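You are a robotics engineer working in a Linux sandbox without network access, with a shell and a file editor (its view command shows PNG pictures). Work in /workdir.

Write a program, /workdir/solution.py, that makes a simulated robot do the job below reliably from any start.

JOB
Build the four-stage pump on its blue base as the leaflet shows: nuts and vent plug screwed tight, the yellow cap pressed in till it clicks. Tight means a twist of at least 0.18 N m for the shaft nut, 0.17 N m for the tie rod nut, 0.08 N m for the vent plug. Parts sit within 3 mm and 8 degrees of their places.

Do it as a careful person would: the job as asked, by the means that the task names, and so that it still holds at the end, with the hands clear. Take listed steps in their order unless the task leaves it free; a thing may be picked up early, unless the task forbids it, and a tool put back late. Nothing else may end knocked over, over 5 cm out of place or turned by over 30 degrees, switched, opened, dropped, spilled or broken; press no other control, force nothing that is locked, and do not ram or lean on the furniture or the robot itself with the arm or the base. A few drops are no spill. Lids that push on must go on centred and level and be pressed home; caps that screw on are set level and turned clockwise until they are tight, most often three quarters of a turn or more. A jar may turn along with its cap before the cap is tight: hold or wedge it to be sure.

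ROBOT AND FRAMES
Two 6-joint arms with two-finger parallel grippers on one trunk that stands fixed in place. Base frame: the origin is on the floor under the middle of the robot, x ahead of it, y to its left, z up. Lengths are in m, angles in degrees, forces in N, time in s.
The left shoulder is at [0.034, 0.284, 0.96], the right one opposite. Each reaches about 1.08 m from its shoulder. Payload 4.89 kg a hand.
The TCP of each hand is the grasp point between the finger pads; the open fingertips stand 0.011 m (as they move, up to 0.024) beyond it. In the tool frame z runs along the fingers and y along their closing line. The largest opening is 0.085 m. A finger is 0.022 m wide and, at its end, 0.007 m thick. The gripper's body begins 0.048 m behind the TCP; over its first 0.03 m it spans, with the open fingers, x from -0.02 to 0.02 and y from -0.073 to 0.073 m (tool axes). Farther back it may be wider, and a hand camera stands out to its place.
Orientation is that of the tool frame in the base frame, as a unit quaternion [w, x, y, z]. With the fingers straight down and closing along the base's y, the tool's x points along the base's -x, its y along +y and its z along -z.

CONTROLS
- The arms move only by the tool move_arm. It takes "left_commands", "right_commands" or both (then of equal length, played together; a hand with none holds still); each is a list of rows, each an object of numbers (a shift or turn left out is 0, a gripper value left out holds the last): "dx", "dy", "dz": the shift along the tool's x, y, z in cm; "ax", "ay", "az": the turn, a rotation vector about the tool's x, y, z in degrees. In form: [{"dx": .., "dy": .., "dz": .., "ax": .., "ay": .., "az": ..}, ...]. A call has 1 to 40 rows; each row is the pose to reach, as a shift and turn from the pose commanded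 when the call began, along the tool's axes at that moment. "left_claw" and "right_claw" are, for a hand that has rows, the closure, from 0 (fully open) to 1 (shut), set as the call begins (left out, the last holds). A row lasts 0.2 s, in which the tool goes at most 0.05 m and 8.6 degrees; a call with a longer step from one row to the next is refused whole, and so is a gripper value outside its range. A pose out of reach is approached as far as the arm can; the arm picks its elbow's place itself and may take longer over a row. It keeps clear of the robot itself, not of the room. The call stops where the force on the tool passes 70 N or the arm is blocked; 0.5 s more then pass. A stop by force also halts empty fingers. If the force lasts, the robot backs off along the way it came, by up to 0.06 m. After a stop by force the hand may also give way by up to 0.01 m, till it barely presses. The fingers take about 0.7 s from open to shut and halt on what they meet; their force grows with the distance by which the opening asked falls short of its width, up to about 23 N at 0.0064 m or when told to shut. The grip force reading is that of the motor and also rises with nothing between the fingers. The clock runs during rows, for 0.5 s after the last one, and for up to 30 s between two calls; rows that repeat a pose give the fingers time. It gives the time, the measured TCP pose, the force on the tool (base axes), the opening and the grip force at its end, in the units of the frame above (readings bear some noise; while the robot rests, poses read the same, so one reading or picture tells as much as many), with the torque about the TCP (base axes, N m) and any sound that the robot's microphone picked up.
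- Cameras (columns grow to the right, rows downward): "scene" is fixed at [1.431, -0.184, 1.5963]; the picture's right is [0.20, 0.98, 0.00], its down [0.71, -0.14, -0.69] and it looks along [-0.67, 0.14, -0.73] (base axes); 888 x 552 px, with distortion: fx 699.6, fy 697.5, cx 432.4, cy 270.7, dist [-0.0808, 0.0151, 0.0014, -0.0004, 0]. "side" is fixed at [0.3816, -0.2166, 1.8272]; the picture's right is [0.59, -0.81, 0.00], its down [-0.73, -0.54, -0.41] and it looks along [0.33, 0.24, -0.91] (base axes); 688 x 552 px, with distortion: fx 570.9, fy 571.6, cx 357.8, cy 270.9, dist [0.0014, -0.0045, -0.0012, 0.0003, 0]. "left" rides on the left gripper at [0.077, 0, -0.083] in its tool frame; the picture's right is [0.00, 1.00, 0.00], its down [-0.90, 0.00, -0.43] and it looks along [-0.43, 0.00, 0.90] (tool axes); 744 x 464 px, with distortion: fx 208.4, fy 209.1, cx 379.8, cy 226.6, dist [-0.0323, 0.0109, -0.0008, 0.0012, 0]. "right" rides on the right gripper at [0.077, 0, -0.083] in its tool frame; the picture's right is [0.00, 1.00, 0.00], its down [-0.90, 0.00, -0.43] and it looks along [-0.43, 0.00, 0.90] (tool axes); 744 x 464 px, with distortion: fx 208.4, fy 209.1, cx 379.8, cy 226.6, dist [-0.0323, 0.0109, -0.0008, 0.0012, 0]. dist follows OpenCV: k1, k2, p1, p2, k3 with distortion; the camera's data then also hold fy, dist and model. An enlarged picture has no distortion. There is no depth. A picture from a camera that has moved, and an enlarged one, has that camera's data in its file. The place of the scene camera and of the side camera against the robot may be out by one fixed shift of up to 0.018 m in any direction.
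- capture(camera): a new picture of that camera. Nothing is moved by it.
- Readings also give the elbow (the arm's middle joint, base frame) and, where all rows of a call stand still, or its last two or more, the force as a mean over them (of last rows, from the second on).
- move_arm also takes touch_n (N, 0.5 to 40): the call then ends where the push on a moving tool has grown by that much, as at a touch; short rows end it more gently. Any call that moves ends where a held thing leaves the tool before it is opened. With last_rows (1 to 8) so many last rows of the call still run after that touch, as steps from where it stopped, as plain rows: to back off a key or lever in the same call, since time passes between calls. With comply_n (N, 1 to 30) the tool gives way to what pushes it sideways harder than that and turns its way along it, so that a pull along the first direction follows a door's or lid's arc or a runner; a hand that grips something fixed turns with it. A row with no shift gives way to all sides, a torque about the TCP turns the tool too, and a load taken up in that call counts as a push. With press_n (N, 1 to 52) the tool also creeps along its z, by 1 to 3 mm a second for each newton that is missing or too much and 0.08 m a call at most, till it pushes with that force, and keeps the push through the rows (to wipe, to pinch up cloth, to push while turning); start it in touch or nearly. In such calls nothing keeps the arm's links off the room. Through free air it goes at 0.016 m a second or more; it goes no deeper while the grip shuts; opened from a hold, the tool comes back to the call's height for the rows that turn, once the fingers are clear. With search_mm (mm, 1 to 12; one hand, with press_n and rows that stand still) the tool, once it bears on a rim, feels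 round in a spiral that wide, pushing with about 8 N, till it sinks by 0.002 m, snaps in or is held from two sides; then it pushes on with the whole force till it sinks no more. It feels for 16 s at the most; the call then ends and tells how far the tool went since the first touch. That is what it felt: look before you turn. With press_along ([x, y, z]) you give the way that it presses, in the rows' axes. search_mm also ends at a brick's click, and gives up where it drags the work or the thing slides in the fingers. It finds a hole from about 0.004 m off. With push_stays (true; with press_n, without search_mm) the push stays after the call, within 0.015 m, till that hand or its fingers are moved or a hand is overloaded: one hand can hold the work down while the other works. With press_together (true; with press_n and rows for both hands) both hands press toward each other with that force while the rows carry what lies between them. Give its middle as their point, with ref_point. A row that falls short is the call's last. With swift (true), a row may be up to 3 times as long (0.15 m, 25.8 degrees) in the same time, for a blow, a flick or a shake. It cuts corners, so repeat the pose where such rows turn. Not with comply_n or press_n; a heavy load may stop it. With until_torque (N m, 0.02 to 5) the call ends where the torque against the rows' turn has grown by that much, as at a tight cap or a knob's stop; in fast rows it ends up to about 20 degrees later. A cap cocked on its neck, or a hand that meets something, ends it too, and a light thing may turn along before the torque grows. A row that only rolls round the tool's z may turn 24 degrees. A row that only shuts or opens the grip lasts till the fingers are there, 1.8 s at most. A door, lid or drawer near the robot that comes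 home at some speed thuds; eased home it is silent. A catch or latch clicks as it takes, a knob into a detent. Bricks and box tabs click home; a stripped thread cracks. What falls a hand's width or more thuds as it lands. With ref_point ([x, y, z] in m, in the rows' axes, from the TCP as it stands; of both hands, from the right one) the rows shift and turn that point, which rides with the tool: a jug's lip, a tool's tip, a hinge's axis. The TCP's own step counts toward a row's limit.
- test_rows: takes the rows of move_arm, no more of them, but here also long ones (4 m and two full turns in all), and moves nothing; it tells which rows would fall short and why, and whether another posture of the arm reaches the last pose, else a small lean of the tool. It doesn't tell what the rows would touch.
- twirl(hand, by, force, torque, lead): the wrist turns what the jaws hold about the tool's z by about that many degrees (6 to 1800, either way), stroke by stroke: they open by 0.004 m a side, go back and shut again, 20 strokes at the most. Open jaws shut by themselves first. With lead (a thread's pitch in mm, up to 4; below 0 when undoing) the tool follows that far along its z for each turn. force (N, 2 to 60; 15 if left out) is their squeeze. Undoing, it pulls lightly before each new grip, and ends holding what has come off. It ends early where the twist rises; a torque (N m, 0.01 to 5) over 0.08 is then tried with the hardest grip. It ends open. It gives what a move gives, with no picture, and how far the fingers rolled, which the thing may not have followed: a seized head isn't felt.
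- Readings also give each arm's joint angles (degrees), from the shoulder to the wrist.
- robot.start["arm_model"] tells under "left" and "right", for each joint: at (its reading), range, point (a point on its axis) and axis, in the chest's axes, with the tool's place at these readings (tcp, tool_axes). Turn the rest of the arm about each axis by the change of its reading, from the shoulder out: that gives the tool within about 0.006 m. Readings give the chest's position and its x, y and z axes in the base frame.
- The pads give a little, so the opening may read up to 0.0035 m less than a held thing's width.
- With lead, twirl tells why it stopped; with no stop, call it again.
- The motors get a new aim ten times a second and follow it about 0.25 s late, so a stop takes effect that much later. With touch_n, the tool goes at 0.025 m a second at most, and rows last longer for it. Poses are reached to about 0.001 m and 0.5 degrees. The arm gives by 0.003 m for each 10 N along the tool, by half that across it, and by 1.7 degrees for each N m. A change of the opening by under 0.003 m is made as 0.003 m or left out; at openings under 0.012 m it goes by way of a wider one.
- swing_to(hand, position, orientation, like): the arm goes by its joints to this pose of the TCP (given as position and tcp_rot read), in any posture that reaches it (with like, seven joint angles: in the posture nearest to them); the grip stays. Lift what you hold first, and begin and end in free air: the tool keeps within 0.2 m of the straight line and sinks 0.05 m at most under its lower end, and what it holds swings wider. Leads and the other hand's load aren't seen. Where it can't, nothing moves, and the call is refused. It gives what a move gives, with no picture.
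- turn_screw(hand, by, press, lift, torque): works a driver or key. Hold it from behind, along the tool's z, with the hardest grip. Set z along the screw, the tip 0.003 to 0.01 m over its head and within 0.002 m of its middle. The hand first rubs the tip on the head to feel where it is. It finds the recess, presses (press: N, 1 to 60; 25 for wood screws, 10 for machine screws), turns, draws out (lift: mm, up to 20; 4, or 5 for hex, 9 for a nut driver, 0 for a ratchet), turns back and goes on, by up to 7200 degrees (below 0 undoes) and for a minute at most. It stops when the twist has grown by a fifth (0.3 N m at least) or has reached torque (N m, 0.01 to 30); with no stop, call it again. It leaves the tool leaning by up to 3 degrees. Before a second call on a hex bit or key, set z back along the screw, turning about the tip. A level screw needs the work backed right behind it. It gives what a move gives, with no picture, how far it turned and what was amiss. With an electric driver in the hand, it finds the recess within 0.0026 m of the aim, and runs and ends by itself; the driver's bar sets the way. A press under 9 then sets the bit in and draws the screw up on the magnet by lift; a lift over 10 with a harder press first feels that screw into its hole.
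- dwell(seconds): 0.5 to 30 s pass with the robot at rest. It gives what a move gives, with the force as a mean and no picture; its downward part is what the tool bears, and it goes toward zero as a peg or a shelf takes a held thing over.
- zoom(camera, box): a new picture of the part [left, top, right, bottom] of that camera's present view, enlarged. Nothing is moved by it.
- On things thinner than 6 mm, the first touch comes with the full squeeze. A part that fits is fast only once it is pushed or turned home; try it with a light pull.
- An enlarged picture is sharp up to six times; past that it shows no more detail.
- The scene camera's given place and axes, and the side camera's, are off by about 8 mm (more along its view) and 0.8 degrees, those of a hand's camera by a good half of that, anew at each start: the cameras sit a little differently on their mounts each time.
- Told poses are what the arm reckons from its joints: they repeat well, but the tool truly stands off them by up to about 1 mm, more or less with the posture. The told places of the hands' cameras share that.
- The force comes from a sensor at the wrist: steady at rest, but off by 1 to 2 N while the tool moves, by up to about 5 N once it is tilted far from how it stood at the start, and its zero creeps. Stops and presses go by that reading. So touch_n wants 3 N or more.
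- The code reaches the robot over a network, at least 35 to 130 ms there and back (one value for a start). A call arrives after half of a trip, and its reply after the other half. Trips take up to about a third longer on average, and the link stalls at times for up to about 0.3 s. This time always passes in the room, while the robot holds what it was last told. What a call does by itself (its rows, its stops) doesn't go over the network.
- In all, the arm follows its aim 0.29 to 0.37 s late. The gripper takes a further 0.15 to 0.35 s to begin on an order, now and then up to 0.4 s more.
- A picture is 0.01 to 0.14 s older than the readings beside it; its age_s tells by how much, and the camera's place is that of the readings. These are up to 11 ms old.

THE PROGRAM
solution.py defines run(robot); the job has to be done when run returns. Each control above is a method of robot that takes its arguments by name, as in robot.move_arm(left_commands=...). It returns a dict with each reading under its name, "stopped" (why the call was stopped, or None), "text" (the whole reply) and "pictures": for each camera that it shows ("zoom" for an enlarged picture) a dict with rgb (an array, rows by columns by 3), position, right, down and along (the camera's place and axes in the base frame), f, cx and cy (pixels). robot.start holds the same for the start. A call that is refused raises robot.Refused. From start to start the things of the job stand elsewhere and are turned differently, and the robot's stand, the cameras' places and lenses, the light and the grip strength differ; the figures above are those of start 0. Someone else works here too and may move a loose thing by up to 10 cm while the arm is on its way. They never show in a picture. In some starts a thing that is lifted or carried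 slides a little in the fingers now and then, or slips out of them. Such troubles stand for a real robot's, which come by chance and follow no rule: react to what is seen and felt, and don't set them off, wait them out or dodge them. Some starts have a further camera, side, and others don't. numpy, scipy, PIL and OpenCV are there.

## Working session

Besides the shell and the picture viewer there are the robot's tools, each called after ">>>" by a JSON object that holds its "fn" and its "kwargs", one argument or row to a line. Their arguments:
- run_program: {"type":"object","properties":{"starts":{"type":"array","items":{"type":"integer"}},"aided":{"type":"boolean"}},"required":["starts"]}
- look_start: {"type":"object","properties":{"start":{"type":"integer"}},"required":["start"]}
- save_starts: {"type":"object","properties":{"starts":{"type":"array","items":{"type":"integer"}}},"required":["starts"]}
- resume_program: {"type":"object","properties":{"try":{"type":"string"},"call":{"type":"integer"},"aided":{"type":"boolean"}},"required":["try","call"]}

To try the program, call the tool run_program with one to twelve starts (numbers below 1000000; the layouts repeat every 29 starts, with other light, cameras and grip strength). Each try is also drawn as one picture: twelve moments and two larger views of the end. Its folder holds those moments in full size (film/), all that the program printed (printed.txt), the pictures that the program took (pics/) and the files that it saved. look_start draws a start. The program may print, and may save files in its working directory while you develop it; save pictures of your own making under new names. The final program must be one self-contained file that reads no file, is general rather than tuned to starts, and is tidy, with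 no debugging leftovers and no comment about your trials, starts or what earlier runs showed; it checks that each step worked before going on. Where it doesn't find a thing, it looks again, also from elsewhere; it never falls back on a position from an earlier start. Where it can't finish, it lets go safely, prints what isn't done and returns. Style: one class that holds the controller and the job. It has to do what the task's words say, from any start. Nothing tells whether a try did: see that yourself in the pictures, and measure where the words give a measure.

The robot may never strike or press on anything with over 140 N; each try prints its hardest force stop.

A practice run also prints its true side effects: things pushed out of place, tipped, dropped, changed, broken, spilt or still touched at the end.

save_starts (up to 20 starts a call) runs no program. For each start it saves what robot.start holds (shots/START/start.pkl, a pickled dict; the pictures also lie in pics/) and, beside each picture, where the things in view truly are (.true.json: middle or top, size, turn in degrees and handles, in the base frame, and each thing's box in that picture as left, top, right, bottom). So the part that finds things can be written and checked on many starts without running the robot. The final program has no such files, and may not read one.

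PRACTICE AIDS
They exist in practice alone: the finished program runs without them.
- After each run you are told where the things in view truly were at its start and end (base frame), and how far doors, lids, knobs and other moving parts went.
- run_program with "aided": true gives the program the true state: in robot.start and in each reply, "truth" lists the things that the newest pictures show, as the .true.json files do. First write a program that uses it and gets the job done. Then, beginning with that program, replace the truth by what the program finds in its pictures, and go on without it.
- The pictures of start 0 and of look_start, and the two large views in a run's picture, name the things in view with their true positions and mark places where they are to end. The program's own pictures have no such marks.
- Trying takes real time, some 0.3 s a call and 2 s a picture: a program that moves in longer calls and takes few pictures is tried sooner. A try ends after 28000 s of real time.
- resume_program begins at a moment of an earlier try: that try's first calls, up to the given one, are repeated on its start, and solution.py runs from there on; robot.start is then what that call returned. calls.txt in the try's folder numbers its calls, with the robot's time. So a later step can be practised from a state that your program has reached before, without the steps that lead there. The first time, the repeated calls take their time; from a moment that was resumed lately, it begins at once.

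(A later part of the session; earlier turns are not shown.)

```bash
cd /workdir && sed -n 1,460p src/d_job.py
```

```text
# The job

CELL = 4.0
GRID = np.mgrid[500:1400:CELL, -900:900:CELL, BENCH:BENCH + 1].transpose(1, 2, 3, 0)[:, :, 0]
PLAY = 14.0     # by how much the fingers open wider than a loose part
SNUG = 8.0      # the same, for a part on the pump
NARROW = 17.0   # the opening of a hand that only looks or feels
WIDE = 85.0     # the largest opening
CARRY = 50.0    # fingertips and loads travel this high, over the tallest loose part
STROKE = 330.0  # how far the wrist turns between two grips
FAST = 23.9     # how far it turns in one row
SLOW = 9.0      # the same, where a thread may come tight
TRIES = 8       # how often a step is taken up


class Hitch(Exception):
    """Something did not go as planned, and the step has to be taken up again."""


class Misfit(Hitch):
    """A hitch after which the base's place is in doubt."""


class Plan(NamedTuple):
    """One carry: the tool's pose on the part and, unless it goes to its seat, the pose in which it is set down."""
    hand: str
    part: Part
    take: np.ndarray
    goal: np.ndarray = None


def cells(points):
    """The index of these points in GRID."""
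    return tuple(np.clip(np.rint((points - GRID[0, 0]) / CELL).astype(int), 0, np.array(GRID.shape) - 1).T[:2])


class PumpBuilder:
    """Controls the robot and does the job. One hand works at a time, while the other is parked."""

    def __init__(self, robot):
        self.robot = robot
        self.readings = dict(robot.start)
        self.sounds = ""                                           # what was heard during the present step
        self.lenses = {name: (picture["f"], (picture["cx"], picture["cy"]), np.array(picture["rgb"].shape[1::-1]))
                       for name, picture in robot.start["pictures"].items()}
        self.hand = HANDS[1]                                       # the working hand
        self.aims = {hand: self.measured(hand) for hand in HANDS}  # the poses last commanded
        self.tools = {hand: [] for hand in HANDS}                  # readings of each tool from its told camera
        self.mounts = {hand: np.eye(4) for hand in HANDS}          # each camera's true pose from its told one
        self.benches = dict.fromkeys(HANDS, BENCH)                 # the bench's height, as each arm reckons it
        self.bases = dict.fromkeys(HANDS, pose(BENCH * UP))        # the base's pose, likewise
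        self.mat = np.zeros(GRID.shape[:2], bool)                  # which cells of GRID are bare mat
        self.clutter = np.zeros((0, 3))                            # points on all that is no part of the pump
        self.places = {step: Part(step.kind, pose(step.seat)) for step in STEPS}  # in the base's frame
        self.fitted = []                                           # those of the places that are filled
        self.tight = set()                                         # the steps whose part was felt to be tight
        self.loose = []                                            # the parts on the bench
        self.misses = []                                           # tool poses in which taking a part has failed
        self.held = None                                           # a part, with its pose in the tool's frame
        self.stray = None                                          # a part that has to be seen again

    @property
    def hands(self):
        """Both hands, the working one first."""
        return sorted(HANDS, key=lambda hand: hand != self.hand)

    @property
    def aim(self):
        return self.aims[self.hand]

    @property
    def bench(self):
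        return self.benches[self.hand]

    @property
    def base(self):
        return self.bases[self.hand]

    @property
    def deck(self):
        """The height of the pump's topmost wide face."""
        return max([BODY.top] + [part.pose[2, 3] + part.kind.face[1] for part in self.fitted if part.kind.radius > 20])

    @property
    def gap(self):
        return 1000 * self.readings[f"{self.hand}_finger_gap"]

    @property
    def wrist(self):
        """By how much the wrist is turned anticlockwise from its middle."""
        return SIDE[self.hand] * self.readings[f"{self.hand}_joint angles"][-1]

    @property
    def twist(self):
        """The reading of the torque against a clockwise turn."""
        return self.readings[f"{self.hand}_wrist_torque"][2]

    def measured(self, hand=None):
        hand = hand or self.hand
        turn = Rotation.from_quat(np.roll(self.readings[f"{hand}_tcp_rot"], -1)).as_rotvec(degrees=True)
        return pose(1000 * np.array(self.readings[f"{hand}_position"]), turn)

    def seat(self, step):
        return self.base @ self.places[step].pose

    # Moving

    def call(self, control, **arguments):
        try:
            reply = getattr(self.robot, control)(**arguments)
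        except self.robot.Refused as refusal:
            raise Hitch(f"the robot refused: {refusal}") from refusal
        self.readings.update(reply)
        self.sounds += reply["text"].partition("heard:")[2].partition("\n")[0]
        return reply

    def send(self, rows, gap=None, **options):
        """Plays rows of shifts and turns on the working hand. Returns whether a touch or a twist ended them."""
        options[f"{self.hand}_commands"] = [dict(zip(("dx", "dy", "dz", "ax", "ay", "az"), row))
                                            for row in np.divide(rows, (10, 10, 10, 1, 1, 1)).tolist()]
        if gap is not None:
            options[f"{self.hand}_claw"] = float(np.clip(1 - gap / WIDE, 0, 1))
        stopped = self.call("move_arm", **options)["stopped"] or ""
        start, end, now = self.aim, self.aim @ pose(rows[-1][:3], rows[-1][3:]), self.measured()
        if "on the row's line" in stopped:
            way = (end - start)[:3, 3]
            end = shifted(end, way * ((now - end)[:3, 3] @ way) / max(way @ way, 1e-6))
        miss = inv(end) @ now
        astray = norm(miss[:3, 3]) > 5 or norm(turn_of(miss)) > 3
        # Readings scatter round the commanded pose, so that is taken to lie halfway to them.
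        halfway = end @ pose(miss[:3, 3] / 2, turn_of(miss) / 2)
        self.aims[self.hand] = now if astray or "measured one" in stopped else halfway
        if self.held and ("left the tool" in stopped or self.gap < 3):
            self.release(SNUG)
            raise Hitch("it slipped out of the fingers")
        if "asked" in stopped:
            return True
        if stopped and "left the tool" not in stopped or astray and "out of reach" in self.readings["text"]:
            raise Misfit(stopped or "the arm fell short")
        return False

    def move(self, *goals, stride=45.0, **options):
        """Moves the working hand through the goals. Returns whether a touch ended the move."""
        way = []
        for a, b in itertools.pairwise(map(coordinates, (self.aim, *goals))):
            count = int(max(norm(b[:3] - a[:3]) / stride, norm(b[3:] - a[3:]) / 7.6)) + 1
            way += [tool_pose(*point) for point in np.linspace(a, b, count + 1)[1:]]
        while way:
            steps = (inv(self.aim) @ tool for tool in way[:40])
            rows = list(itertools.takewhile(lambda row: norm(row[3:]) < 165,
                                            (np.append(step[:3, 3], turn_of(step)) for step in steps)))
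            if self.send(rows, **options):
                return True
            del way[:len(rows)]
        return False

    def grip(self, gap):
        self.send(np.zeros((1, 6)), gap)

    def roll(self, angle, position, stride=FAST, **options):
        """Turns the hand clockwise round its own axis while it goes to the position."""
        end = np.append(apply(inv(self.aim), position), (0, 0, angle))
        return self.send(np.linspace(0, end, int(abs(angle) / stride) + 2)[1:], **options)

    def route(self, goal, vias, obstacles):
        """The cost and the poses of a way through some points to over the goal, high enough to clear everything."""
        start, end = coordinates(self.aim), coordinates(goal)
        line = [start]
        for a, b in itertools.pairwise((start, *(np.append(via, end[2:]) for via in vias), end)):
            count = int(max(norm(b[:2] - a[:2]) / 22, norm(b[3:] - a[3:]) / 7.5)) + 1
            line += list(np.linspace(a, b, count + 1)[1:])
        load = self.held and self.held.points
        lowest = self.bench + CARRY + (load[:, 2].max() if self.held else fingertip(self.gap))
        heights, cost = [], 0.0
        for x, y, z, yaw, lean in line:
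            if self.held:
                z = end[2] if norm(self.base[:2, 3] - (x, y)) < 110 else lowest
                cost += 40 * np.any(norm(obstacles[:, :2] - (x, y), axis=1) < self.held.kind.radius + 12)
            for z in max(z, lowest) + np.arange(0, 200, 12):
                tool = within_reach(self.hand, tool_pose(x, y, z, yaw, lean))
                if clearance(self.hand, shifted(tool, -9 * UP), self.gap, obstacles, load) > 8:
                    break
            else:
                cost += 1e4
            heights.append(z)
        heights = maximum_filter1d(heights, 3)
        heights = np.minimum(np.maximum.accumulate(heights), np.maximum.accumulate(heights[::-1])[::-1])
        poses = [within_reach(self.hand, tool_pose(x, y, z, yaw, lean))
                 for (x, y, _, yaw, lean), z in zip(line, heights)]
        cost += sum(norm((a - b)[:3, 3]) for a, b in itertools.pairwise([self.aim, *poses, goal]))
        return cost, [poses[0], *poses, poses[-1]]  # a repeated pose keeps the arm from cutting the corner

    def travel(self, goal, gap=None):
        """Takes the hand to a pose over the bench. Loads are carried low, over bare mat where that is near,
        and onto the pump from the front, between the tie rods."""
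        goal, obstacles = within_reach(self.hand, goal), self.obstacles()
        gate = [goal[:2, 3] - (110, 0)] if self.held and apart(goal, self.base) < 70 < apart(self.aim, self.base) else []
        routes = [self.route(goal, gate, obstacles)]
        if apart(self.aim, goal) > 60 and (self.held or routes[0][0] > 1e4):
            spots, middle = self.free_spots(40), (self.aim + goal)[:2, 3] / 2
            vias = {tuple(spots[norm(spots - middle - shift, axis=1).argmin()])
                    for shift in itertools.product((-160, -70, 0, 70), (-80, 0, 80)) if len(spots)}
            routes += [self.route(goal, [via, *gate], obstacles) for via in vias]
        way, gap = min(routes, key=lambda route: route[0])[1], gap or self.gap
        cramped = self.is_cramped(goal, gap)
        self.move(*way, *[] if cramped else [goal])
        if abs(gap - self.gap) > 3:
            self.grip(gap)
        if cramped and self.move(goal, touch_n=8):
            raise Misfit("the hand met something")

    def is_cramped(self, tool, gap):
        """Whether the hand has little room in a pose, with its fingers as they are or at the gap."""
        obstacles = self.obstacles()
        return min(clearance(self.hand, tool, opening, obstacles) for opening in (gap, self.gap)) < 10

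    def hover(self, tool, gap):
        """Takes the empty hand to a pose, or as far over it as is needed to keep clear."""
        while self.is_cramped(within_reach(self.hand, tool), gap):
            tool = shifted(tool, 12 * UP)
        self.travel(tool, gap)

    def park(self):
        self.travel(tool_pose(560, 520 * SIDE[self.hand], 1020, 0, 0))

    def use(self, hand):
        if hand != self.hand:
            self.park()
            self.hand = hand

    # Looking

    def look(self, point, radius):
        """An enlarged picture, by the working hand's camera, of what lies within the radius of the point."""
        local = apply(inv(self.measured() @ pose((77, 0, -83), (0, -25.5, 0)) @ pose(turn=(0, 0, 90))), point)
        focal, centre, size = self.lenses[self.hand]
        half = size * np.clip(focal * radius / local[2] / size[1], 0.085, 0.27)
        middle = np.clip(focal * local[:2] / local[2] + centre, half, size - half)
        reply = self.call("zoom", camera=self.hand, box=[int(edge) for edge in (*(middle - half), *(middle + half))])
        view = View(reply["pictures"]["zoom"], self.mounts[self.hand], self.measured(), self.gap)
        # The camera's pose is told with less noise than the tool's, so the tool is placed by the camera.
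        self.tools[self.hand].append(inv(view.told) @ view.tool)
        view.tool = view.told @ np.mean(self.tools[self.hand], axis=0)
        return view

    def look_round(self, point, radius, height, yaws):
        """Pictures of a point from several sides, with the hand at a height over it."""
        views = []
        for yaw in sorted(yaws, reverse=bool(yaw_of(self.aim) > 0)):
            self.hover(tool_pose(*point + height * UP, yaw, 0), WIDE)
            views.append(self.look(point, radius))
        return views

    def overlook(self, x, y, yaw=0.0):
        """A wide picture of the bench round a point, from high up."""
        if y * SIDE[self.hand] < -100:
            self.use(HANDS[int(y < 0)])
        point = np.array([x, y, self.bench])
        for lean in range(0, 45, 5):
            tool = tool_pose(*point, yaw, lean) @ pose((0, 0, -270 / np.cos(np.radians(lean))))
            if arm_line(self.hand, tool)[1] > 0:
                break
        self.hover(tool, NARROW)
        return self.look(point, 220)

    def sweep(self):
        """Wide pictures of the whole bench, taken as they are called for."""
        for yaw, side in itertools.product((0, -45), (SIDE[self.hand], -SIDE[self.hand])):
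            for x, y in ((730, 110), (980, 110), (980, 370), (940, 620), (700, 620), (730, 370)):
                yield self.overlook(x, y * side, yaw * side)

    def on_plate(self, points, margin):
        return np.all(np.abs(apply(inv(self.base), points)) < np.add(PLATE, margin), axis=-1)

    # Surveying

    def survey(self):
        """Looks over the bench with both hands: calibrates their cameras and finds the base and the parts."""
        views = {}
        for hand in HANDS:
            self.use(hand)
            views[hand] = [self.overlook(x, y * SIDE[hand], yaw * SIDE[hand]) for x, y, yaw in (
                (760, 300, 80), (760, 470, 0), (990, 440, 0), (990, 150, 0), (760, 130, 0), (760, 300, -80))]
            self.calibrate(views[hand])
        self.locate_base(sum(views.values(), []))
        self.chart(sum(views.values(), []))
        for hand in reversed(HANDS):
            self.use(hand)
            self.feel_bench()
            mark = min(self.loose, key=lambda part: self.remoteness(part.pose[:2, 3]) - 300 * part.score
                       - 4 * min(part.kind.radius, 25))
            self.calibrate(views[hand] + self.look_round(mark.pose[:3, 3], 80, 75, (-100, 0, 100)))
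            self.measure_base([hand])

    def remoteness(self, spot):
        """How unhandy a spot is for the working hand: far from its side of the bench, or close to the base."""
        return norm(spot - (740, 300 * SIDE[self.hand])) - 3 * min(norm(spot - self.base[:2, 3]), 170)

    def calibrate(self, views):
        """Finds the camera's true place on the hand, from parts that show in several pictures."""
        marks, sightings = [], []
        for view in views:
            for part in view.find_parts(self.bench):
                if part.score > 0.6:
                    marks.append(part)
                    mark = next(number for number, other in enumerate(marks)
                                if other.kind is part.kind and apart(other.pose, part.pose) < 25)
                    face = apply(part.pose, (0, 0, part.kind.face[1]))
                    sightings.append((mark, view, view.project(face), face[2]))
        if not sightings:
            raise Hitch("no parts are to be seen")
        numbers = np.array([sighting[0] for sighting in sightings])
        same = numbers[:, None] == numbers

        def misses(change):
            self.mounts[self.hand][:] = pose(change[:3], change[3:])
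            places = np.array([view.ground(pixel, height)[:2] for _, view, pixel, height in sightings])
            scatter = places - same @ places / same.sum(axis=1, keepdims=True)
            return np.r_[scatter.ravel() / 0.25, change[:3] / 6, change[3:] / 0.6]

        misses(least_squares(misses, np.zeros(6), loss="soft_l1").x)

    def feel_bench(self):
        """Measures the bench's height by touching bare mat. An unexpected height has to be found twice."""
        heights = [self.bench]
        for _ in range(6):
            spot = np.append(min(self.free_spots(40), key=self.remoteness), self.bench)
            touch = tool_pose(*spot + fingertip(NARROW) * UP, 0, 0)
            self.hover(shifted(touch, CARRY * UP), NARROW)
            self.note(self.look(spot, 85))
            if not self.is_cramped(touch, NARROW) and self.move(shifted(touch, -10 * UP), stride=4, touch_n=4):
                height = self.aim[2, 3] - fingertip(self.gap)
                if any(abs(height - other) < 2.2 for other in heights):
                    self.benches[self.hand] = height
                    return
                heights.append(height)
            self.mat[cells(spot)] = False
        raise Hitch("the bench cannot be felt")

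    def locate_base(self, views):
        """Finds the base in these wide pictures or, failing that, in further ones."""
        for view in itertools.chain(views, self.sweep()):
            base, score = view.find_base(self.bench, self.fitted)
            if score > 0.55:
                return self.move_base(base, HANDS)
        raise Hitch("the base is not to be seen")

    def measure_base(self, hands):
        """Measures the base from close above it."""
        for _ in range(3):
            views = self.look_round(apply(self.base, 110 * UP), 90, 100, (-70, 0, 70))
            start = shifted(self.base, (self.bench - self.base[2, 3]) * UP)
            base, support = fit_edges(views, partial(base_edges, self.fitted), start, (10, 10, 0, 0, 0, 7))
            if support > 0.5:
                return self.move_base(base, hands)
            self.locate_base(self.overlook(*self.base[:2, 3] + (-90, y)) for y in (0, 120, -120))
        raise Misfit("the base cannot be measured")

    def move_base(self, base, hands):
        change = base @ inv(self.base)
        self.bases.update({hand: change @ self.bases[hand] for hand in hands})

    def chart(self, views):
        """Maps the parts, the bare mat, and what else stands on it: low things in its midst, the leaflet behind."""
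        for view in views:
            self.note(view, trusted=True)
            green = cv2.blur(sample(view.colours["mat"], view.project(GRID)), (3, 3)) > 0.75
            self.mat |= binary_opening(green, iterations=2)
        for part in self.loose:
            self.mat |= norm(GRID - part.pose[:3, 3], axis=2) < part.kind.extent + 8
        low = GRID[binary_opening(binary_fill_holes(self.mat) & ~self.mat, np.ones((5, 5))) & ~self.on_plate(GRID, 25)]
        hidden = binary_opening(~self.mat, np.ones((25, 1))) & (GRID[..., 0] > self.base[0, 3] + 80)
        edge = GRID[1:][hidden[1:] & self.mat[:-1]][::3]
        self.clutter = np.vstack([low + 8 * UP, low + 16 * UP])
        for part in self.loose:
            self.clear_round(part)
        self.clutter = np.vstack([self.clutter] + [edge + (0.25 * height, 0, height) for height in range(4, 290, 12)])

    def clear_round(self, part):
        """Takes the clutter beside a part off the map: the part itself hides the mat there."""
        self.clutter = self.clutter[norm(self.clutter - part.middle, axis=1) > part.kind.radius + 28]

    # Finding parts

    def note(self, view, trusted=False):
        """Brings the list of loose parts up to date with a picture. A part that has turned up in a new place
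        may have fallen over, which one picture does not always show."""
        self.loose = [part for part in self.loose
                      if view.share("mat", apply(part.pose, ring(*part.kind.face)[:, :3])) < 0.7]
        for part in view.find_parts(self.bench):
            part.sure = trusted and part.score > 0.65
            rivals = [other for other in self.loose if other.overlaps(part)]
            if not self.on_plate(part.pose[:3, 3], 6) and all(
                    (other.sure, other.score) < (part.sure, part.score) for other in rivals):
                self.loose = [other for other in self.loose if other not in rivals] + [part]

    def forget(self, part):
        self.loose = [other for other in self.loose
                      if not other.overlaps(part) or other.sure and other.kind is not part.kind]

    def suspects(self, view, kind):
        """Points at which the kind's colour shows without a known cause, each with the level that it lies over:
        the mat, or the top of the pump."""
        pump = [(part.kind.drums, self.base @ part.pose) for part in self.fitted]
        known = [(part.kind.drums, part.pose) for part in self.loose if part.sure]
        leaflet = self.clutter[self.clutter[:, 2] > BENCH + 20]
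        for level, area, causes in (
                (0, binary_fill_holes(self.mat), known + pump + [((BODY, INLET, *POSTS), self.base)]),
                (self.deck, self.on_plate(GRID, -10), known + [thing for thing in pump if thing[0] is kind.drums])):
            for radius in sorted({kind.radius, min(kind.radius, 14)}, reverse=True):
                blobs = view.blobs(kind.colour, radius, self.bench + level + 10)
                for blob in sorted(blobs, key=lambda point: norm(view.project(point) - view.size / 2)):
                    amid = self.on_plate(blob - level * UP, 30) or view.share("mat", blob + ring(40, 0)[:, :3]) > 0.2
                    explained = (any(view.covers(*cause, blob) for cause in causes) or view.passes(leaflet, blob)
                                 or kind.colour == "blue" and self.on_plate(blob, 1))
                    if area[cells(blob)] and amid and not explained:
                        yield blob, level

    def examine(self, kind, point, level):
        """Looks at a point from three sides. Returns whether a part of the kind lies there, and notes it."""
        views = self.look_round(point, kind.extent + 30, 75, (-100, 0, 100))
        alike = [other for other in KINDS if other.colour == kind.colour and abs(other.radius - kind.radius) < 3]
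        parts = [part for other in alike if (part := identify(views, other, point, self.bench + level))]
        part = max(parts, key=lambda fit: fit.score, default=None)
        if not part or any(norm(apply(self.base, other.middle) - part.middle) < 8 for other in self.fitted):
            return False
        level = (part.pose[2, 3] if part.standing else part.bottom) - self.bench
        part.level = level if level > 1.2 else 0.0
        part.rest_on(self.bench)
        self.forget(part)
        self.clear_round(part)
        self.loose.append(part)
        return part.kind is kind

    def search(self, kind, views):
        """Goes through wide pictures until a part of the kind turns up that is not yet known for sure."""
        examined = []
        for view in views:
            self.note(view)
            for point, level in self.suspects(view, kind):
                if all(norm(point - other) > 7 + kind.radius / 3 for other in examined):
                    examined.append(point)
                    if self.examine(kind, point, level):
                        return True
        return False

    def search_near(self, part):
        """Searches round the place where a part was last. At the pump, it may also lean against the shaft or,
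        being a chamber, hang on the end of a rod or the shaft."""
        shifts = ((0, 0), (70, 100), (70, -100), (-100, 0))
        nooks = [((0, 0, self.deck + 20), self.deck)]
        nooks += [((*post.centre, post.top - 25), post.top - 62) for post in POSTS[1:] if part.kind is CHAMBER]
        return (self.search(part.kind, (self.overlook(*part.middle[:2] + shift) for shift in shifts))
                or apart(part.pose, self.base) < 120
                and any(self.examine(part.kind, apply(self.base, point), level) for point, level in nooks))

    def candidates(self, kind):
        """The loose parts of a kind, of which only those on the pump if there are any. Searches if need be."""
        parts = [part for part in self.loose if part.kind is kind]
        if not any(part.sure for part in parts):
```

```bash
cd /workdir && sed -n 461,908p src/d_job.py
```

```text
            hints = (self.overlook(*part.middle[:2]) for part in sorted(parts, key=lambda part: -part.score))
            if not self.search(kind, itertools.chain(hints, self.sweep())):
                raise Hitch("none is to be seen")
        parts = sorted((part for part in self.loose if part.kind is kind and part.sure), key=lambda part: -part.score)
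        return [part for part in parts if part.level > 30] or parts

    # Planning

    def obstacles(self, but=None):
        """Points on all that stands on the bench, but for what the fingers may touch of one part."""
        def points(part):
            if part is not but:
                return part.points
            return apply(part.pose, LUG_POINTS) if part.kind is HEAD else np.zeros((0, 3))

        pump = [points(part) for part in self.places.values() if part is but or part in self.fitted]
        return np.vstack([self.clutter, apply(self.base, np.vstack([BASE_POINTS, *pump])), *map(points, self.loose)])

    def free_spots(self, radius):
        """Points of the mat with nothing within the radius."""
        free = self.mat.astype(np.uint8)
        free[cells(self.obstacles())] = 0
        room = CELL * cv2.distanceTransform(free, cv2.DIST_L2, 5)
        return GRID[::4, ::4, :2][room[::4, ::4] > radius]

    def leaves(self, hand, step, spare, tools):
        """Those of the poses at the seat in which the hand can let go of the step's part, with room to spare.
        Where the palm would meet the shaft's end, they are raised, and the part slides down the rest of the way."""
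        obstacles = self.obstacles(self.places[step])
        for lift in np.arange(0, max(1, 96 - step.seat[2]), 4):
            rise = step.entry + 6 + 4 * spare - step.seat[2] - lift
            raised = [shifted(tool, lift * UP) for tool in tools]
            if found := roomy(hand, raised, step.kind, SNUG, obstacles, rise, 2.5 + spare):
                return found
        return []

    def stances(self, step):
        """The hands and the leans with which the step's part can be fitted, each with its poses; upright first."""
        stances = []
        for lean, hand in itertools.product(LEANS[:4 if step.rest else 8], self.hands):
            if tools := self.leaves(hand, step, 1, [self.seat(step) @ grasp(step.kind, yaw, lean) for yaw in YAWS]):
                stances.append((hand, lean, tools))
        if not stances:
            raise Hitch("no hand reaches its place")
        return stances

    def takes(self, hand, part, tools, obstacles):
        """Those of the poses in which the hand can take the part, but for any like one that has just failed."""
        tools = [tool for tool in tools
                 if all(apart(tool, miss) > 15 or norm(turn_of(inv(miss) @ tool)) > 25 for miss in self.misses)]
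        return roomy(hand, tools, part.kind, PLAY, obstacles, CARRY, 2)

    def direct_plan(self, step, parts, stances):
        """A carry of one of the parts straight to its seat."""
        for (hand, lean, ends), part in itertools.product(stances, [part for part in parts if part.standing]):
            yaws = [yaw_of(end) - yaw_of(self.base) for end in ends] if step.kind is HEAD else range(0, 360, 10)
            tools = [part.pose @ grasp(part.kind, yaw, lean) for yaw in yaws]
            for take in self.takes(hand, part, tools, self.obstacles(part)):
                return Plan(hand, part, take)
        return None

    def drop_offs(self, hand, held, lean, origin, receiver):
        """Poses on bare mat in which a hand with this lean can leave a part so held, within reach of the
        receiving hand. Those on the way from the origin to the base come first."""
        def detour(spot):
            return norm(spot - origin[:2, 3]) + 1.2 * abs(norm(spot - self.base[:2, 3]) - 170)

        def reached(spot):
            return all(arm_line(arm, tool_pose(*spot, BENCH + 90, 0, tilt))[1] > 12
                       for arm, tilt in ((hand, max(lean, 0)), (receiver, 0)))

        spots = filter(reached, sorted(self.free_spots(held.kind.extent + 26), key=detour))
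        hanging = Part(held.kind, tool_pose(0, 0, 0, 0, lean) @ held.pose)
        tool = tool_pose(*-hanging.middle[:2], -hanging.bottom, 0, lean)
        for spot in itertools.islice(spots, 0, 60, 2):
            tools = [upright((*spot, self.benches[hand]), yaw) @ tool for yaw in YAWS]
            for leave in roomy(hand, tools, held.kind, PLAY, self.obstacles(), CARRY + 10, 6)[::4]:
                yield leave @ held.pose

    def can_stand(self, part):
        """Whether a part stands, or lies so that a hand can right it with room to spare."""
        return part.standing or any(roomy(hand, [take for take, _ in rightings(part) if abs(yaw_of(take)) < 120],
                                          part.kind, PLAY, self.obstacles(), CARRY + 10, 6) for hand in HANDS)

    def relay_plan(self, parts, receiver, useful):
        """A carry of one of the parts to bare mat, with a useful outcome. A fallen part is righted on the way."""
        for part in parts:
            obstacles = self.obstacles(part)
            for lean, ways in itertools.groupby(handlings(part), key=lambda way: way[1]):
                tools = [tool for tool, _ in ways]
                for hand in self.hands:
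                    for take in self.takes(hand, part, tools, obstacles)[:1]:
                        held = Part(part.kind, inv(take) @ part.pose)
                        for goal in self.drop_offs(hand, held, lean, part.pose, receiver):
                            if (useful if part.standing else self.can_stand)(Part(part.kind, goal)):
                                return Plan(hand, part, take, goal)
        return None

    def nudges(self, part):
        """Hands and the ends of strokes with which shut fingers can push a part: by choice toward its foot,
        which may stand it up, and away from the base."""
        obstacles, points = self.obstacles(part), part.points
        solid = KDTree(obstacles[obstacles[:, 2] > part.bottom + 3])
        bias = part.pose[:3, 2] + (self.base - part.pose)[:3, 3] / apart(self.base, part.pose) / 4
        for way in sorted(ring(1, 0, count=24)[:, :3], key=bias.dot):
            if any(solid.query(points + length * way)[0].min() < 2 for length in (10, 20, 30)):
                continue
            x, y, _ = part.middle + way * (((points - part.middle) @ way).min() - 16)
            z = part.bottom + 0.7 * np.ptp(points[:, 2])
            for lean, hand, yaw in itertools.product((0, 20, -20), self.hands, sorted(YAWS, key=abs)):
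                start = tool_pose(x, y, z, yaw, lean) @ pose((0, 0, -fingertip(0)))
                tools = [shifted(start, shift) for shift in (CARRY * UP, 0, 15 * way, 30 * way, 45 * way)]
                if clearance(hand, start, 0, points) > 2 and all(
                        arm_line(hand, tool)[1] > 0 and clearance(hand, tool, 0, obstacles) > 2 for tool in tools):
                    yield hand, start, tools[-1]

    def next_plan(self, step):
        """The next carry that the step calls for. A part that has fallen is cleared up before the others."""
        parts, stances = self.candidates(step.kind), self.stances(step)
        for group in ([part for part in parts if part.level or not part.standing], parts):
            plan = (self.direct_plan(step, group, stances)
                    or self.relay_plan(group, stances[0][0], lambda part: self.direct_plan(step, [part], stances)))
            if plan:
                return plan
        neighbours = [other for other in self.loose if other.sure and other not in parts and any(
            apart(other.pose, part.pose) < other.kind.extent + part.kind.radius + 20 for part in parts)]
        return self.relay_plan(neighbours, self.hand, lambda part: True)

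    # Handling

    def close_on(self, kind, play):
        self.grip(0)
        if abs(self.gap - 2 * kind.radius + 1) > 3:
            self.grip(2 * kind.radius + play)
            raise Hitch("the fingers did not close on it")

    def release(self, play):
        self.stray, self.held = Part(self.held.kind, self.measured() @ self.held.pose, self.held.score), None
        self.grip(2 * self.stray.kind.radius + play)

    def pick(self, plan):
        """Looks at the part again from close by, and takes it."""
        part, kind, hold = plan.part, plan.part.kind, inv(plan.part.pose) @ plan.take
        self.use(plan.hand)
        self.misses.append(plan.take)
        self.travel(shifted(plan.take, CARRY * UP), 2 * kind.radius + PLAY)
        part.rest_on(self.bench)
        view = self.look(part.middle, 85)
        self.note(view)
        seen = view.follow(part, 7)
        if seen.score < part.score * (0.5 if apart(seen.pose, part.pose) < 1 else 0.7):
            self.forget(part)
            self.stray = part
            raise Hitch("it is no longer where it was")
        part.pose, take = seen.pose, seen.pose @ hold
        if not roomy(self.hand, [take], kind, PLAY, self.obstacles(part), 0, 1):
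            raise Hitch("something is in the way")
        self.move(shifted(take, (CARRY - 6) * UP))
        if self.move(take, touch_n=8):
            tips = [(0, side * (self.gap / 2 + 4), fingertip(self.gap) - 3) for side in (1, -1)]
            self.clutter = np.vstack([self.clutter, apply(self.measured(), tips)])
            raise Hitch("the fingers met something")
        part.sure = False
        self.close_on(kind, PLAY)
        self.misses.clear()
        self.forget(part)
        view = self.look(part.middle, kind.extent + 14)
        part = view.follow(part, 2.5)
        self.held = Part(kind, inv(view.tool) @ part.pose, part.score)

    def has_slid(self):
        """Whether the held part has moved in the fingers. If so, it is measured again."""
        kind = self.held.kind
        view = self.look(apply(self.measured(), self.held.middle), kind.extent + 14)
        expected, pivot = view.tool @ self.held.pose, pose((0, 0, kind.waist), -turn_of(self.held.pose))
        same, support = fit_edges([view], kind.edges, expected, (2, 2, 0, 0, 0, 0), pivot)
        starts = [view.tool @ shifted(self.held.pose, (x, 0, z)) for x in (-5, 0, 5) for z in (-5, 0, 5)]
        spin = 3 * (kind is HEAD)
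        best = best_fits([view], kind, starts, ((3, 0, 3, 0, 10, spin), (1, 0.7, 1, 0, 3, spin / 2)), pivot)[0]
        change = inv(expected) @ best.pose
        if norm((same - expected)[:3, 3]) < 0.5 and support > best.score - 0.1 and norm(turn_of(change)) < 1.2 \
                and norm(change[:3, 3]) < 2:
            return False
        if best.score < 0.5:
            raise Hitch("it lies askew in the fingers")
        self.held = Part(kind, inv(view.tool) @ best.pose, best.score)
        return True

    def carry(self, goal, height, choose):
        """Brings the held part to a height over the goal, anew whenever it slides in the fingers.
        Returns the pose for letting go, which choose picks from those that put the part at the goal."""
        for _ in range(4):
            yaws = range(0, 360, 360 if self.held.kind is HEAD else 10)
            leaves = choose([placing(turned(goal, yaw), self.held.pose) for yaw in yaws])
            if not leaves:
                break
            self.travel(shifted(leaves[0], ((goal - leaves[0] @ self.held.pose)[2, 3] + height) * UP))
            if not self.has_slid():
                return leaves[0]
        raise Hitch("it lies badly in the fingers")

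    def set_down(self, leave):
        """Lowers the held part onto the mat and lets go. Unless it stands, it may roll or tip, and is sought again."""
        self.move(shifted(leave, -1.0 * UP), touch_n=5)
        self.release(PLAY)
        part, self.stray = self.stray, None
        part.rest_on(self.bench)
        if part.standing:
            self.loose.append(part)
        else:
            self.move(self.aim @ pose((0, 0, -40)), touch_n=8)
            self.search_near(part)

    def relay(self, plan):
        self.pick(plan)
        self.set_down(self.carry(plan.goal, CARRY, lambda tools: roomy(
            self.hand, tools, plan.part.kind, PLAY, self.obstacles(), CARRY, 2)))

    def put_aside(self):
        """Sets the held part down on bare mat, upright if it can."""
        lean = np.clip(lean_of(inv(self.held.pose)), -52, max(LEANS))
        for goal in self.drop_offs(self.hand, self.held, lean, self.aim, self.hand):
            self.travel(shifted(placing(goal, self.held.pose), CARRY * UP))
            return self.set_down(placing(goal, self.held.pose))
        raise Hitch("there is no room to put it down")

    def nudge(self, part):
        """Pushes a part that cannot be taken into the open."""
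        for hand, start, end in self.nudges(part):
            self.use(hand)
            self.travel(shifted(start, CARRY * UP), NARROW)
            self.grip(0)
            if not self.move(start, touch_n=8):
                self.move(end, touch_n=8)
            break

    def fetch(self, step):
        """Takes a part for the step. First moves it, or what is in the way, if it cannot go straight to its seat."""
        for _ in range(6):
            plan = self.next_plan(step)
            if not plan:
                break
            if plan.goal is None:
                self.use(plan.hand)
                self.measure_port(step)
                return self.pick(plan)
            self.relay(plan)
        parts = self.candidates(step.kind)
        for part in parts:
            part.sure = False
        if not self.misses:
            self.nudge(parts[0])
        self.misses.clear()
        raise Hitch("no hand can bring it to its place")

    # Fitting

    def measure_port(self, step):
        """The head has some play on the stack, so its ports are measured before they are filled."""
        if port := {PLUG: VENT, CAP: PORT}.get(step.kind):
            seat, mouth = self.base @ pose(step.seat), ring(port.radius, step.entry - step.seat[2])
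            views = self.look_round(seat[:3, 3], 30, 55, [0])
            found, support = fit_edges(views, lambda eye: mouth, seat, (2.5, 2.5, 0, 0, 0, 0))
            if support < 0.4:
                raise Misfit("its port is not to be seen")
            self.places[step].pose = inv(self.base) @ found

    def insert(self, step):
        """Brings the held part over its seat, lowers it as far as it goes, and lets go."""
        def foot(tool):
            return (tool @ self.held.pose)[2, 3] - self.bench

        leave = self.carry(self.seat(step), step.entry + 18 - step.seat[2], partial(self.leaves, self.hand, step, 0))
        goal, home = shifted(leave, -0.5 * UP), max(step.seat[2] + step.rest, foot(leave)) + 1.2
        self.move(shifted(leave, (step.entry + 8 - foot(leave)) * UP))
        for _ in range(4):
            if not self.move(goal, stride=4, touch_n=5) or foot(self.measured()) < home:
                break
            if foot(self.measured()) > step.entry - 1.5:
                self.send(np.zeros((3, 6)), press_n=6, search_mm=4, press_along=(-self.aim[2, :3]).tolist())
                self.aims[self.hand] = self.measured()
            goal[:2, 3] = self.measured()[:2, 3]
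            self.move(shifted(goal, (self.aim - goal)[2, 3] * UP))
        if foot(self.measured()) > max(home, step.entry - 2):
            raise Misfit("it does not go on")
        self.release(SNUG)

    def glance(self, step, rest):
        """Whether one picture from where the hand is shows the step's part no higher than the rest over its seat."""
        seat, kind = self.seat(step), step.kind
        view = self.look(apply(seat, (kind.face[1] + rest) * UP), kind.extent + 15)
        part = Part(kind, *fit_edges([view], kind.edges, shifted(seat, rest * UP), (1.5, 1.5, 4, 0, 0, 0)))
        return (part.score > 0.68 and view.confirms(part)
                and (part.pose - seat)[2, 3] < rest + 1.4 and apart(part.pose, seat) < 2)

    def gauge(self, step):
        """How far the step's part stands over its seat, seen from two sides; infinite if it is not there."""
        seat, kind, way = self.seat(step), step.kind, step.entry - step.seat[2]
        views = self.look_round(apply(seat, (kind.waist + way / 2) * UP), kind.extent + 15 + way / 3, 60, (-45, 45))
        starts = [shifted(seat, height * UP) for height in np.arange(0, way + 3, 4)]
        part = best_fits(views, kind, starts, ((3, 3, 2.5, 0, 0, 0), (1, 1, 1, 5, 5, 0)), pose(kind.waist * UP))[0]
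        if part.score < 0.55 or (part.pose - seat)[2, 3] < -4 or not any(view.confirms(part) for view in views):
            return np.inf
        return (part.pose - seat)[2, 3] + 0.5 * kind.radius * np.radians(tilt_of(part.pose))

    def straddle(self, step, height=0.0):
        """Sets the open fingers round the step's part, which stands at a height over its seat."""
        for lean, hand in itertools.product(LEANS, self.hands):
            where = shifted(self.bases[hand] @ self.places[step].pose, height * UP)
            tools = [where @ grasp(step.kind, yaw, lean) for yaw in YAWS]
            if tools := roomy(hand, tools, step.kind, SNUG, self.obstacles(self.places[step]), 5, 2.5):
                self.use(hand)
                tool = min(tools, key=lambda tool: abs(yaw_of(tool) - yaw_of(self.aim)))
                if apart(self.aim, tool) > 2 or abs(self.gap - 2 * step.kind.radius - SNUG) > 3:
                    self.hover(shifted(tool, 30 * UP), 2 * step.kind.radius + SNUG)
                    self.move(shifted(tool, 25 * UP), touch_n=8)
                if self.move(tool, touch_n=8):
                    raise Misfit("the fingers met something")
                return tool
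        raise Hitch("no hand reaches it")

    def settle(self, step):
        """Whether the step's part rests on its seat. One that is caught over it is levelled and lowered."""
        for tolerance in (1.5, 2.0, 2.5, 3.0):
            height = self.gauge(step)
            if height == np.inf or height < step.rest + tolerance:
                return height < np.inf
            with contextlib.suppress(Hitch):
                tool = self.straddle(step, height)
                self.close_on(step.kind, SNUG)
                self.move(shifted(tool, -min(height - step.rest + 1, 8) * UP), stride=3, touch_n=10)
                self.grip(2 * step.kind.radius + SNUG)
        raise Misfit("it is caught over its seat")

    def turn(self, step, centre, angle, torque, stride):
        """One stroke: winds the open hand back, grips, and turns the part. Returns whether the twist rose
        to the torque. The centre is the TCP's place at the end of the stroke."""
        self.roll(self.wrist - angle / 2, centre + step.pitch * angle / 360 * UP)
        idle = self.twist
        self.close_on(step.kind, SNUG)
        try:
            return self.roll(angle, centre, stride, until_torque=torque + max(0.0, idle - self.twist))
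        finally:
            self.grip(2 * step.kind.radius + SNUG)

    def run_down(self, step, centre):
        """Screws a part down quickly and without force, to just short of its seat."""
        for _ in range(int(360 * step.rest / step.pitch / STROKE)):
            if self.turn(step, centre, STROKE, min(0.12, step.torque), FAST):
                break

    def tighten(self, step, centre):
        """Turns a part until the twist passes what is asked, turns it on for a margin, and feels the twist again."""
        felt = False
        for _ in range(7):
            before, felt = felt, self.turn(step, centre, STROKE, step.torque + 0.02, SLOW)
            if before and felt:
                self.tight.add(step)
                break
            if felt:
                self.turn(step, centre, 240, 1.75 * step.torque, SLOW)

    def screw(self, step, *stages):
        """Sets the hand's axis on the part's middle, goes through the stages, and unwinds the wrist."""
        tool, middle = self.straddle(step, 1.0), apply(self.seat(step), step.kind.waist * UP)
        centre, wrist = middle + tool[:3, 2] * (1 - apply(inv(tool), middle)[2]), self.wrist
        try:
            for stage in stages:
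                stage(step, centre)
        finally:
            self.roll(self.wrist - wrist, centre + UP)

    def press(self, step):
        """Presses the cap with shut fingers, harder each time, until it has clicked."""
        _, _, _, yaw, lean = coordinates(self.straddle(step, step.rest))
        over = self.seat(step)[:3, 3] + (step.kind.height + 12) * UP
        tool = tool_pose(*over, yaw, lean) @ pose((0, 0, -fingertip(0)))
        self.move(tool)
        self.grip(0)
        self.move(shifted(tool, -17 * UP), stride=4, touch_n=4)
        for force in (25, 38, 52):
            self.send(np.zeros((6, 6)), press_n=force)
            if clicked := "snap" in self.sounds or "click" in self.sounds:
                break
        self.aims[self.hand] = shifted(self.measured(), -0.3 * self.readings[f"{self.hand}_force"][2] * UP)
        self.move(shifted(tool, 10 * UP))
        self.grip(50)
        if not clicked:
            raise Hitch("it has not clicked")

    def recover(self, step):
        """Looks for a stray part. Returns whether it is the step's part, and on its seat."""
        if self.stray.kind is step.kind and apart(self.stray.pose, self.seat(step)) < 60 and self.settle(step):
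            return True
        self.search_near(self.stray)
        self.stray = None
        return False

    def fit(self, step):
        """Does one step, or takes it up again after a hitch."""
        if not (self.stray and self.recover(step)):
            self.fetch(step)
            self.sounds = ""
            self.insert(step)
            if not (self.glance(step, step.rest) or self.settle(step)):
                raise Misfit("it is not on its seat")
        if step in TIES:
            self.screw(step, self.run_down)
        elif step.torque:
            self.screw(step, self.run_down, self.tighten)
        elif step.kind is CAP:
            self.press(step)
        if step.rest and not (self.glance(step, 0) or self.gauge(step) < 2.2):
            raise Misfit("it has not gone home")
        self.stray = None
        self.fitted.append(self.places[step])

    def persist(self, name, action):
        """Tries an action until it succeeds, and puts things in order after each hitch."""
        hitch = None
        for _ in range(TRIES):
            try:
                if self.held:
                    self.put_aside()
                if isinstance(hitch, Misfit) and self.mat.any():
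                    self.measure_base(HANDS)
                return action()
            except Hitch as caught:
                hitch = caught
                print(f"{name}: {hitch}")
        raise hitch

    def build(self):
        try:
            if not self.mat.any():
                self.persist("survey", self.survey)
            for step in STEPS[len(self.fitted):]:
                self.persist(step.kind.name, partial(self.fit, step))
                if step is TIES[1]:
                    for nut in (step, *TIES):
                        self.persist(nut.kind.name, partial(self.screw, nut, self.tighten))
        except Hitch:
            print("Not fitted:", ", ".join(step.kind.name for step in STEPS[len(self.fitted):]))
        for step in STEPS[:len(self.fitted)]:
            if step.torque and step not in self.tight:
                print(f"Not felt to be tight: {step.kind.name}")
        with contextlib.suppress(Hitch):
            self.persist("parking", self.park)
```

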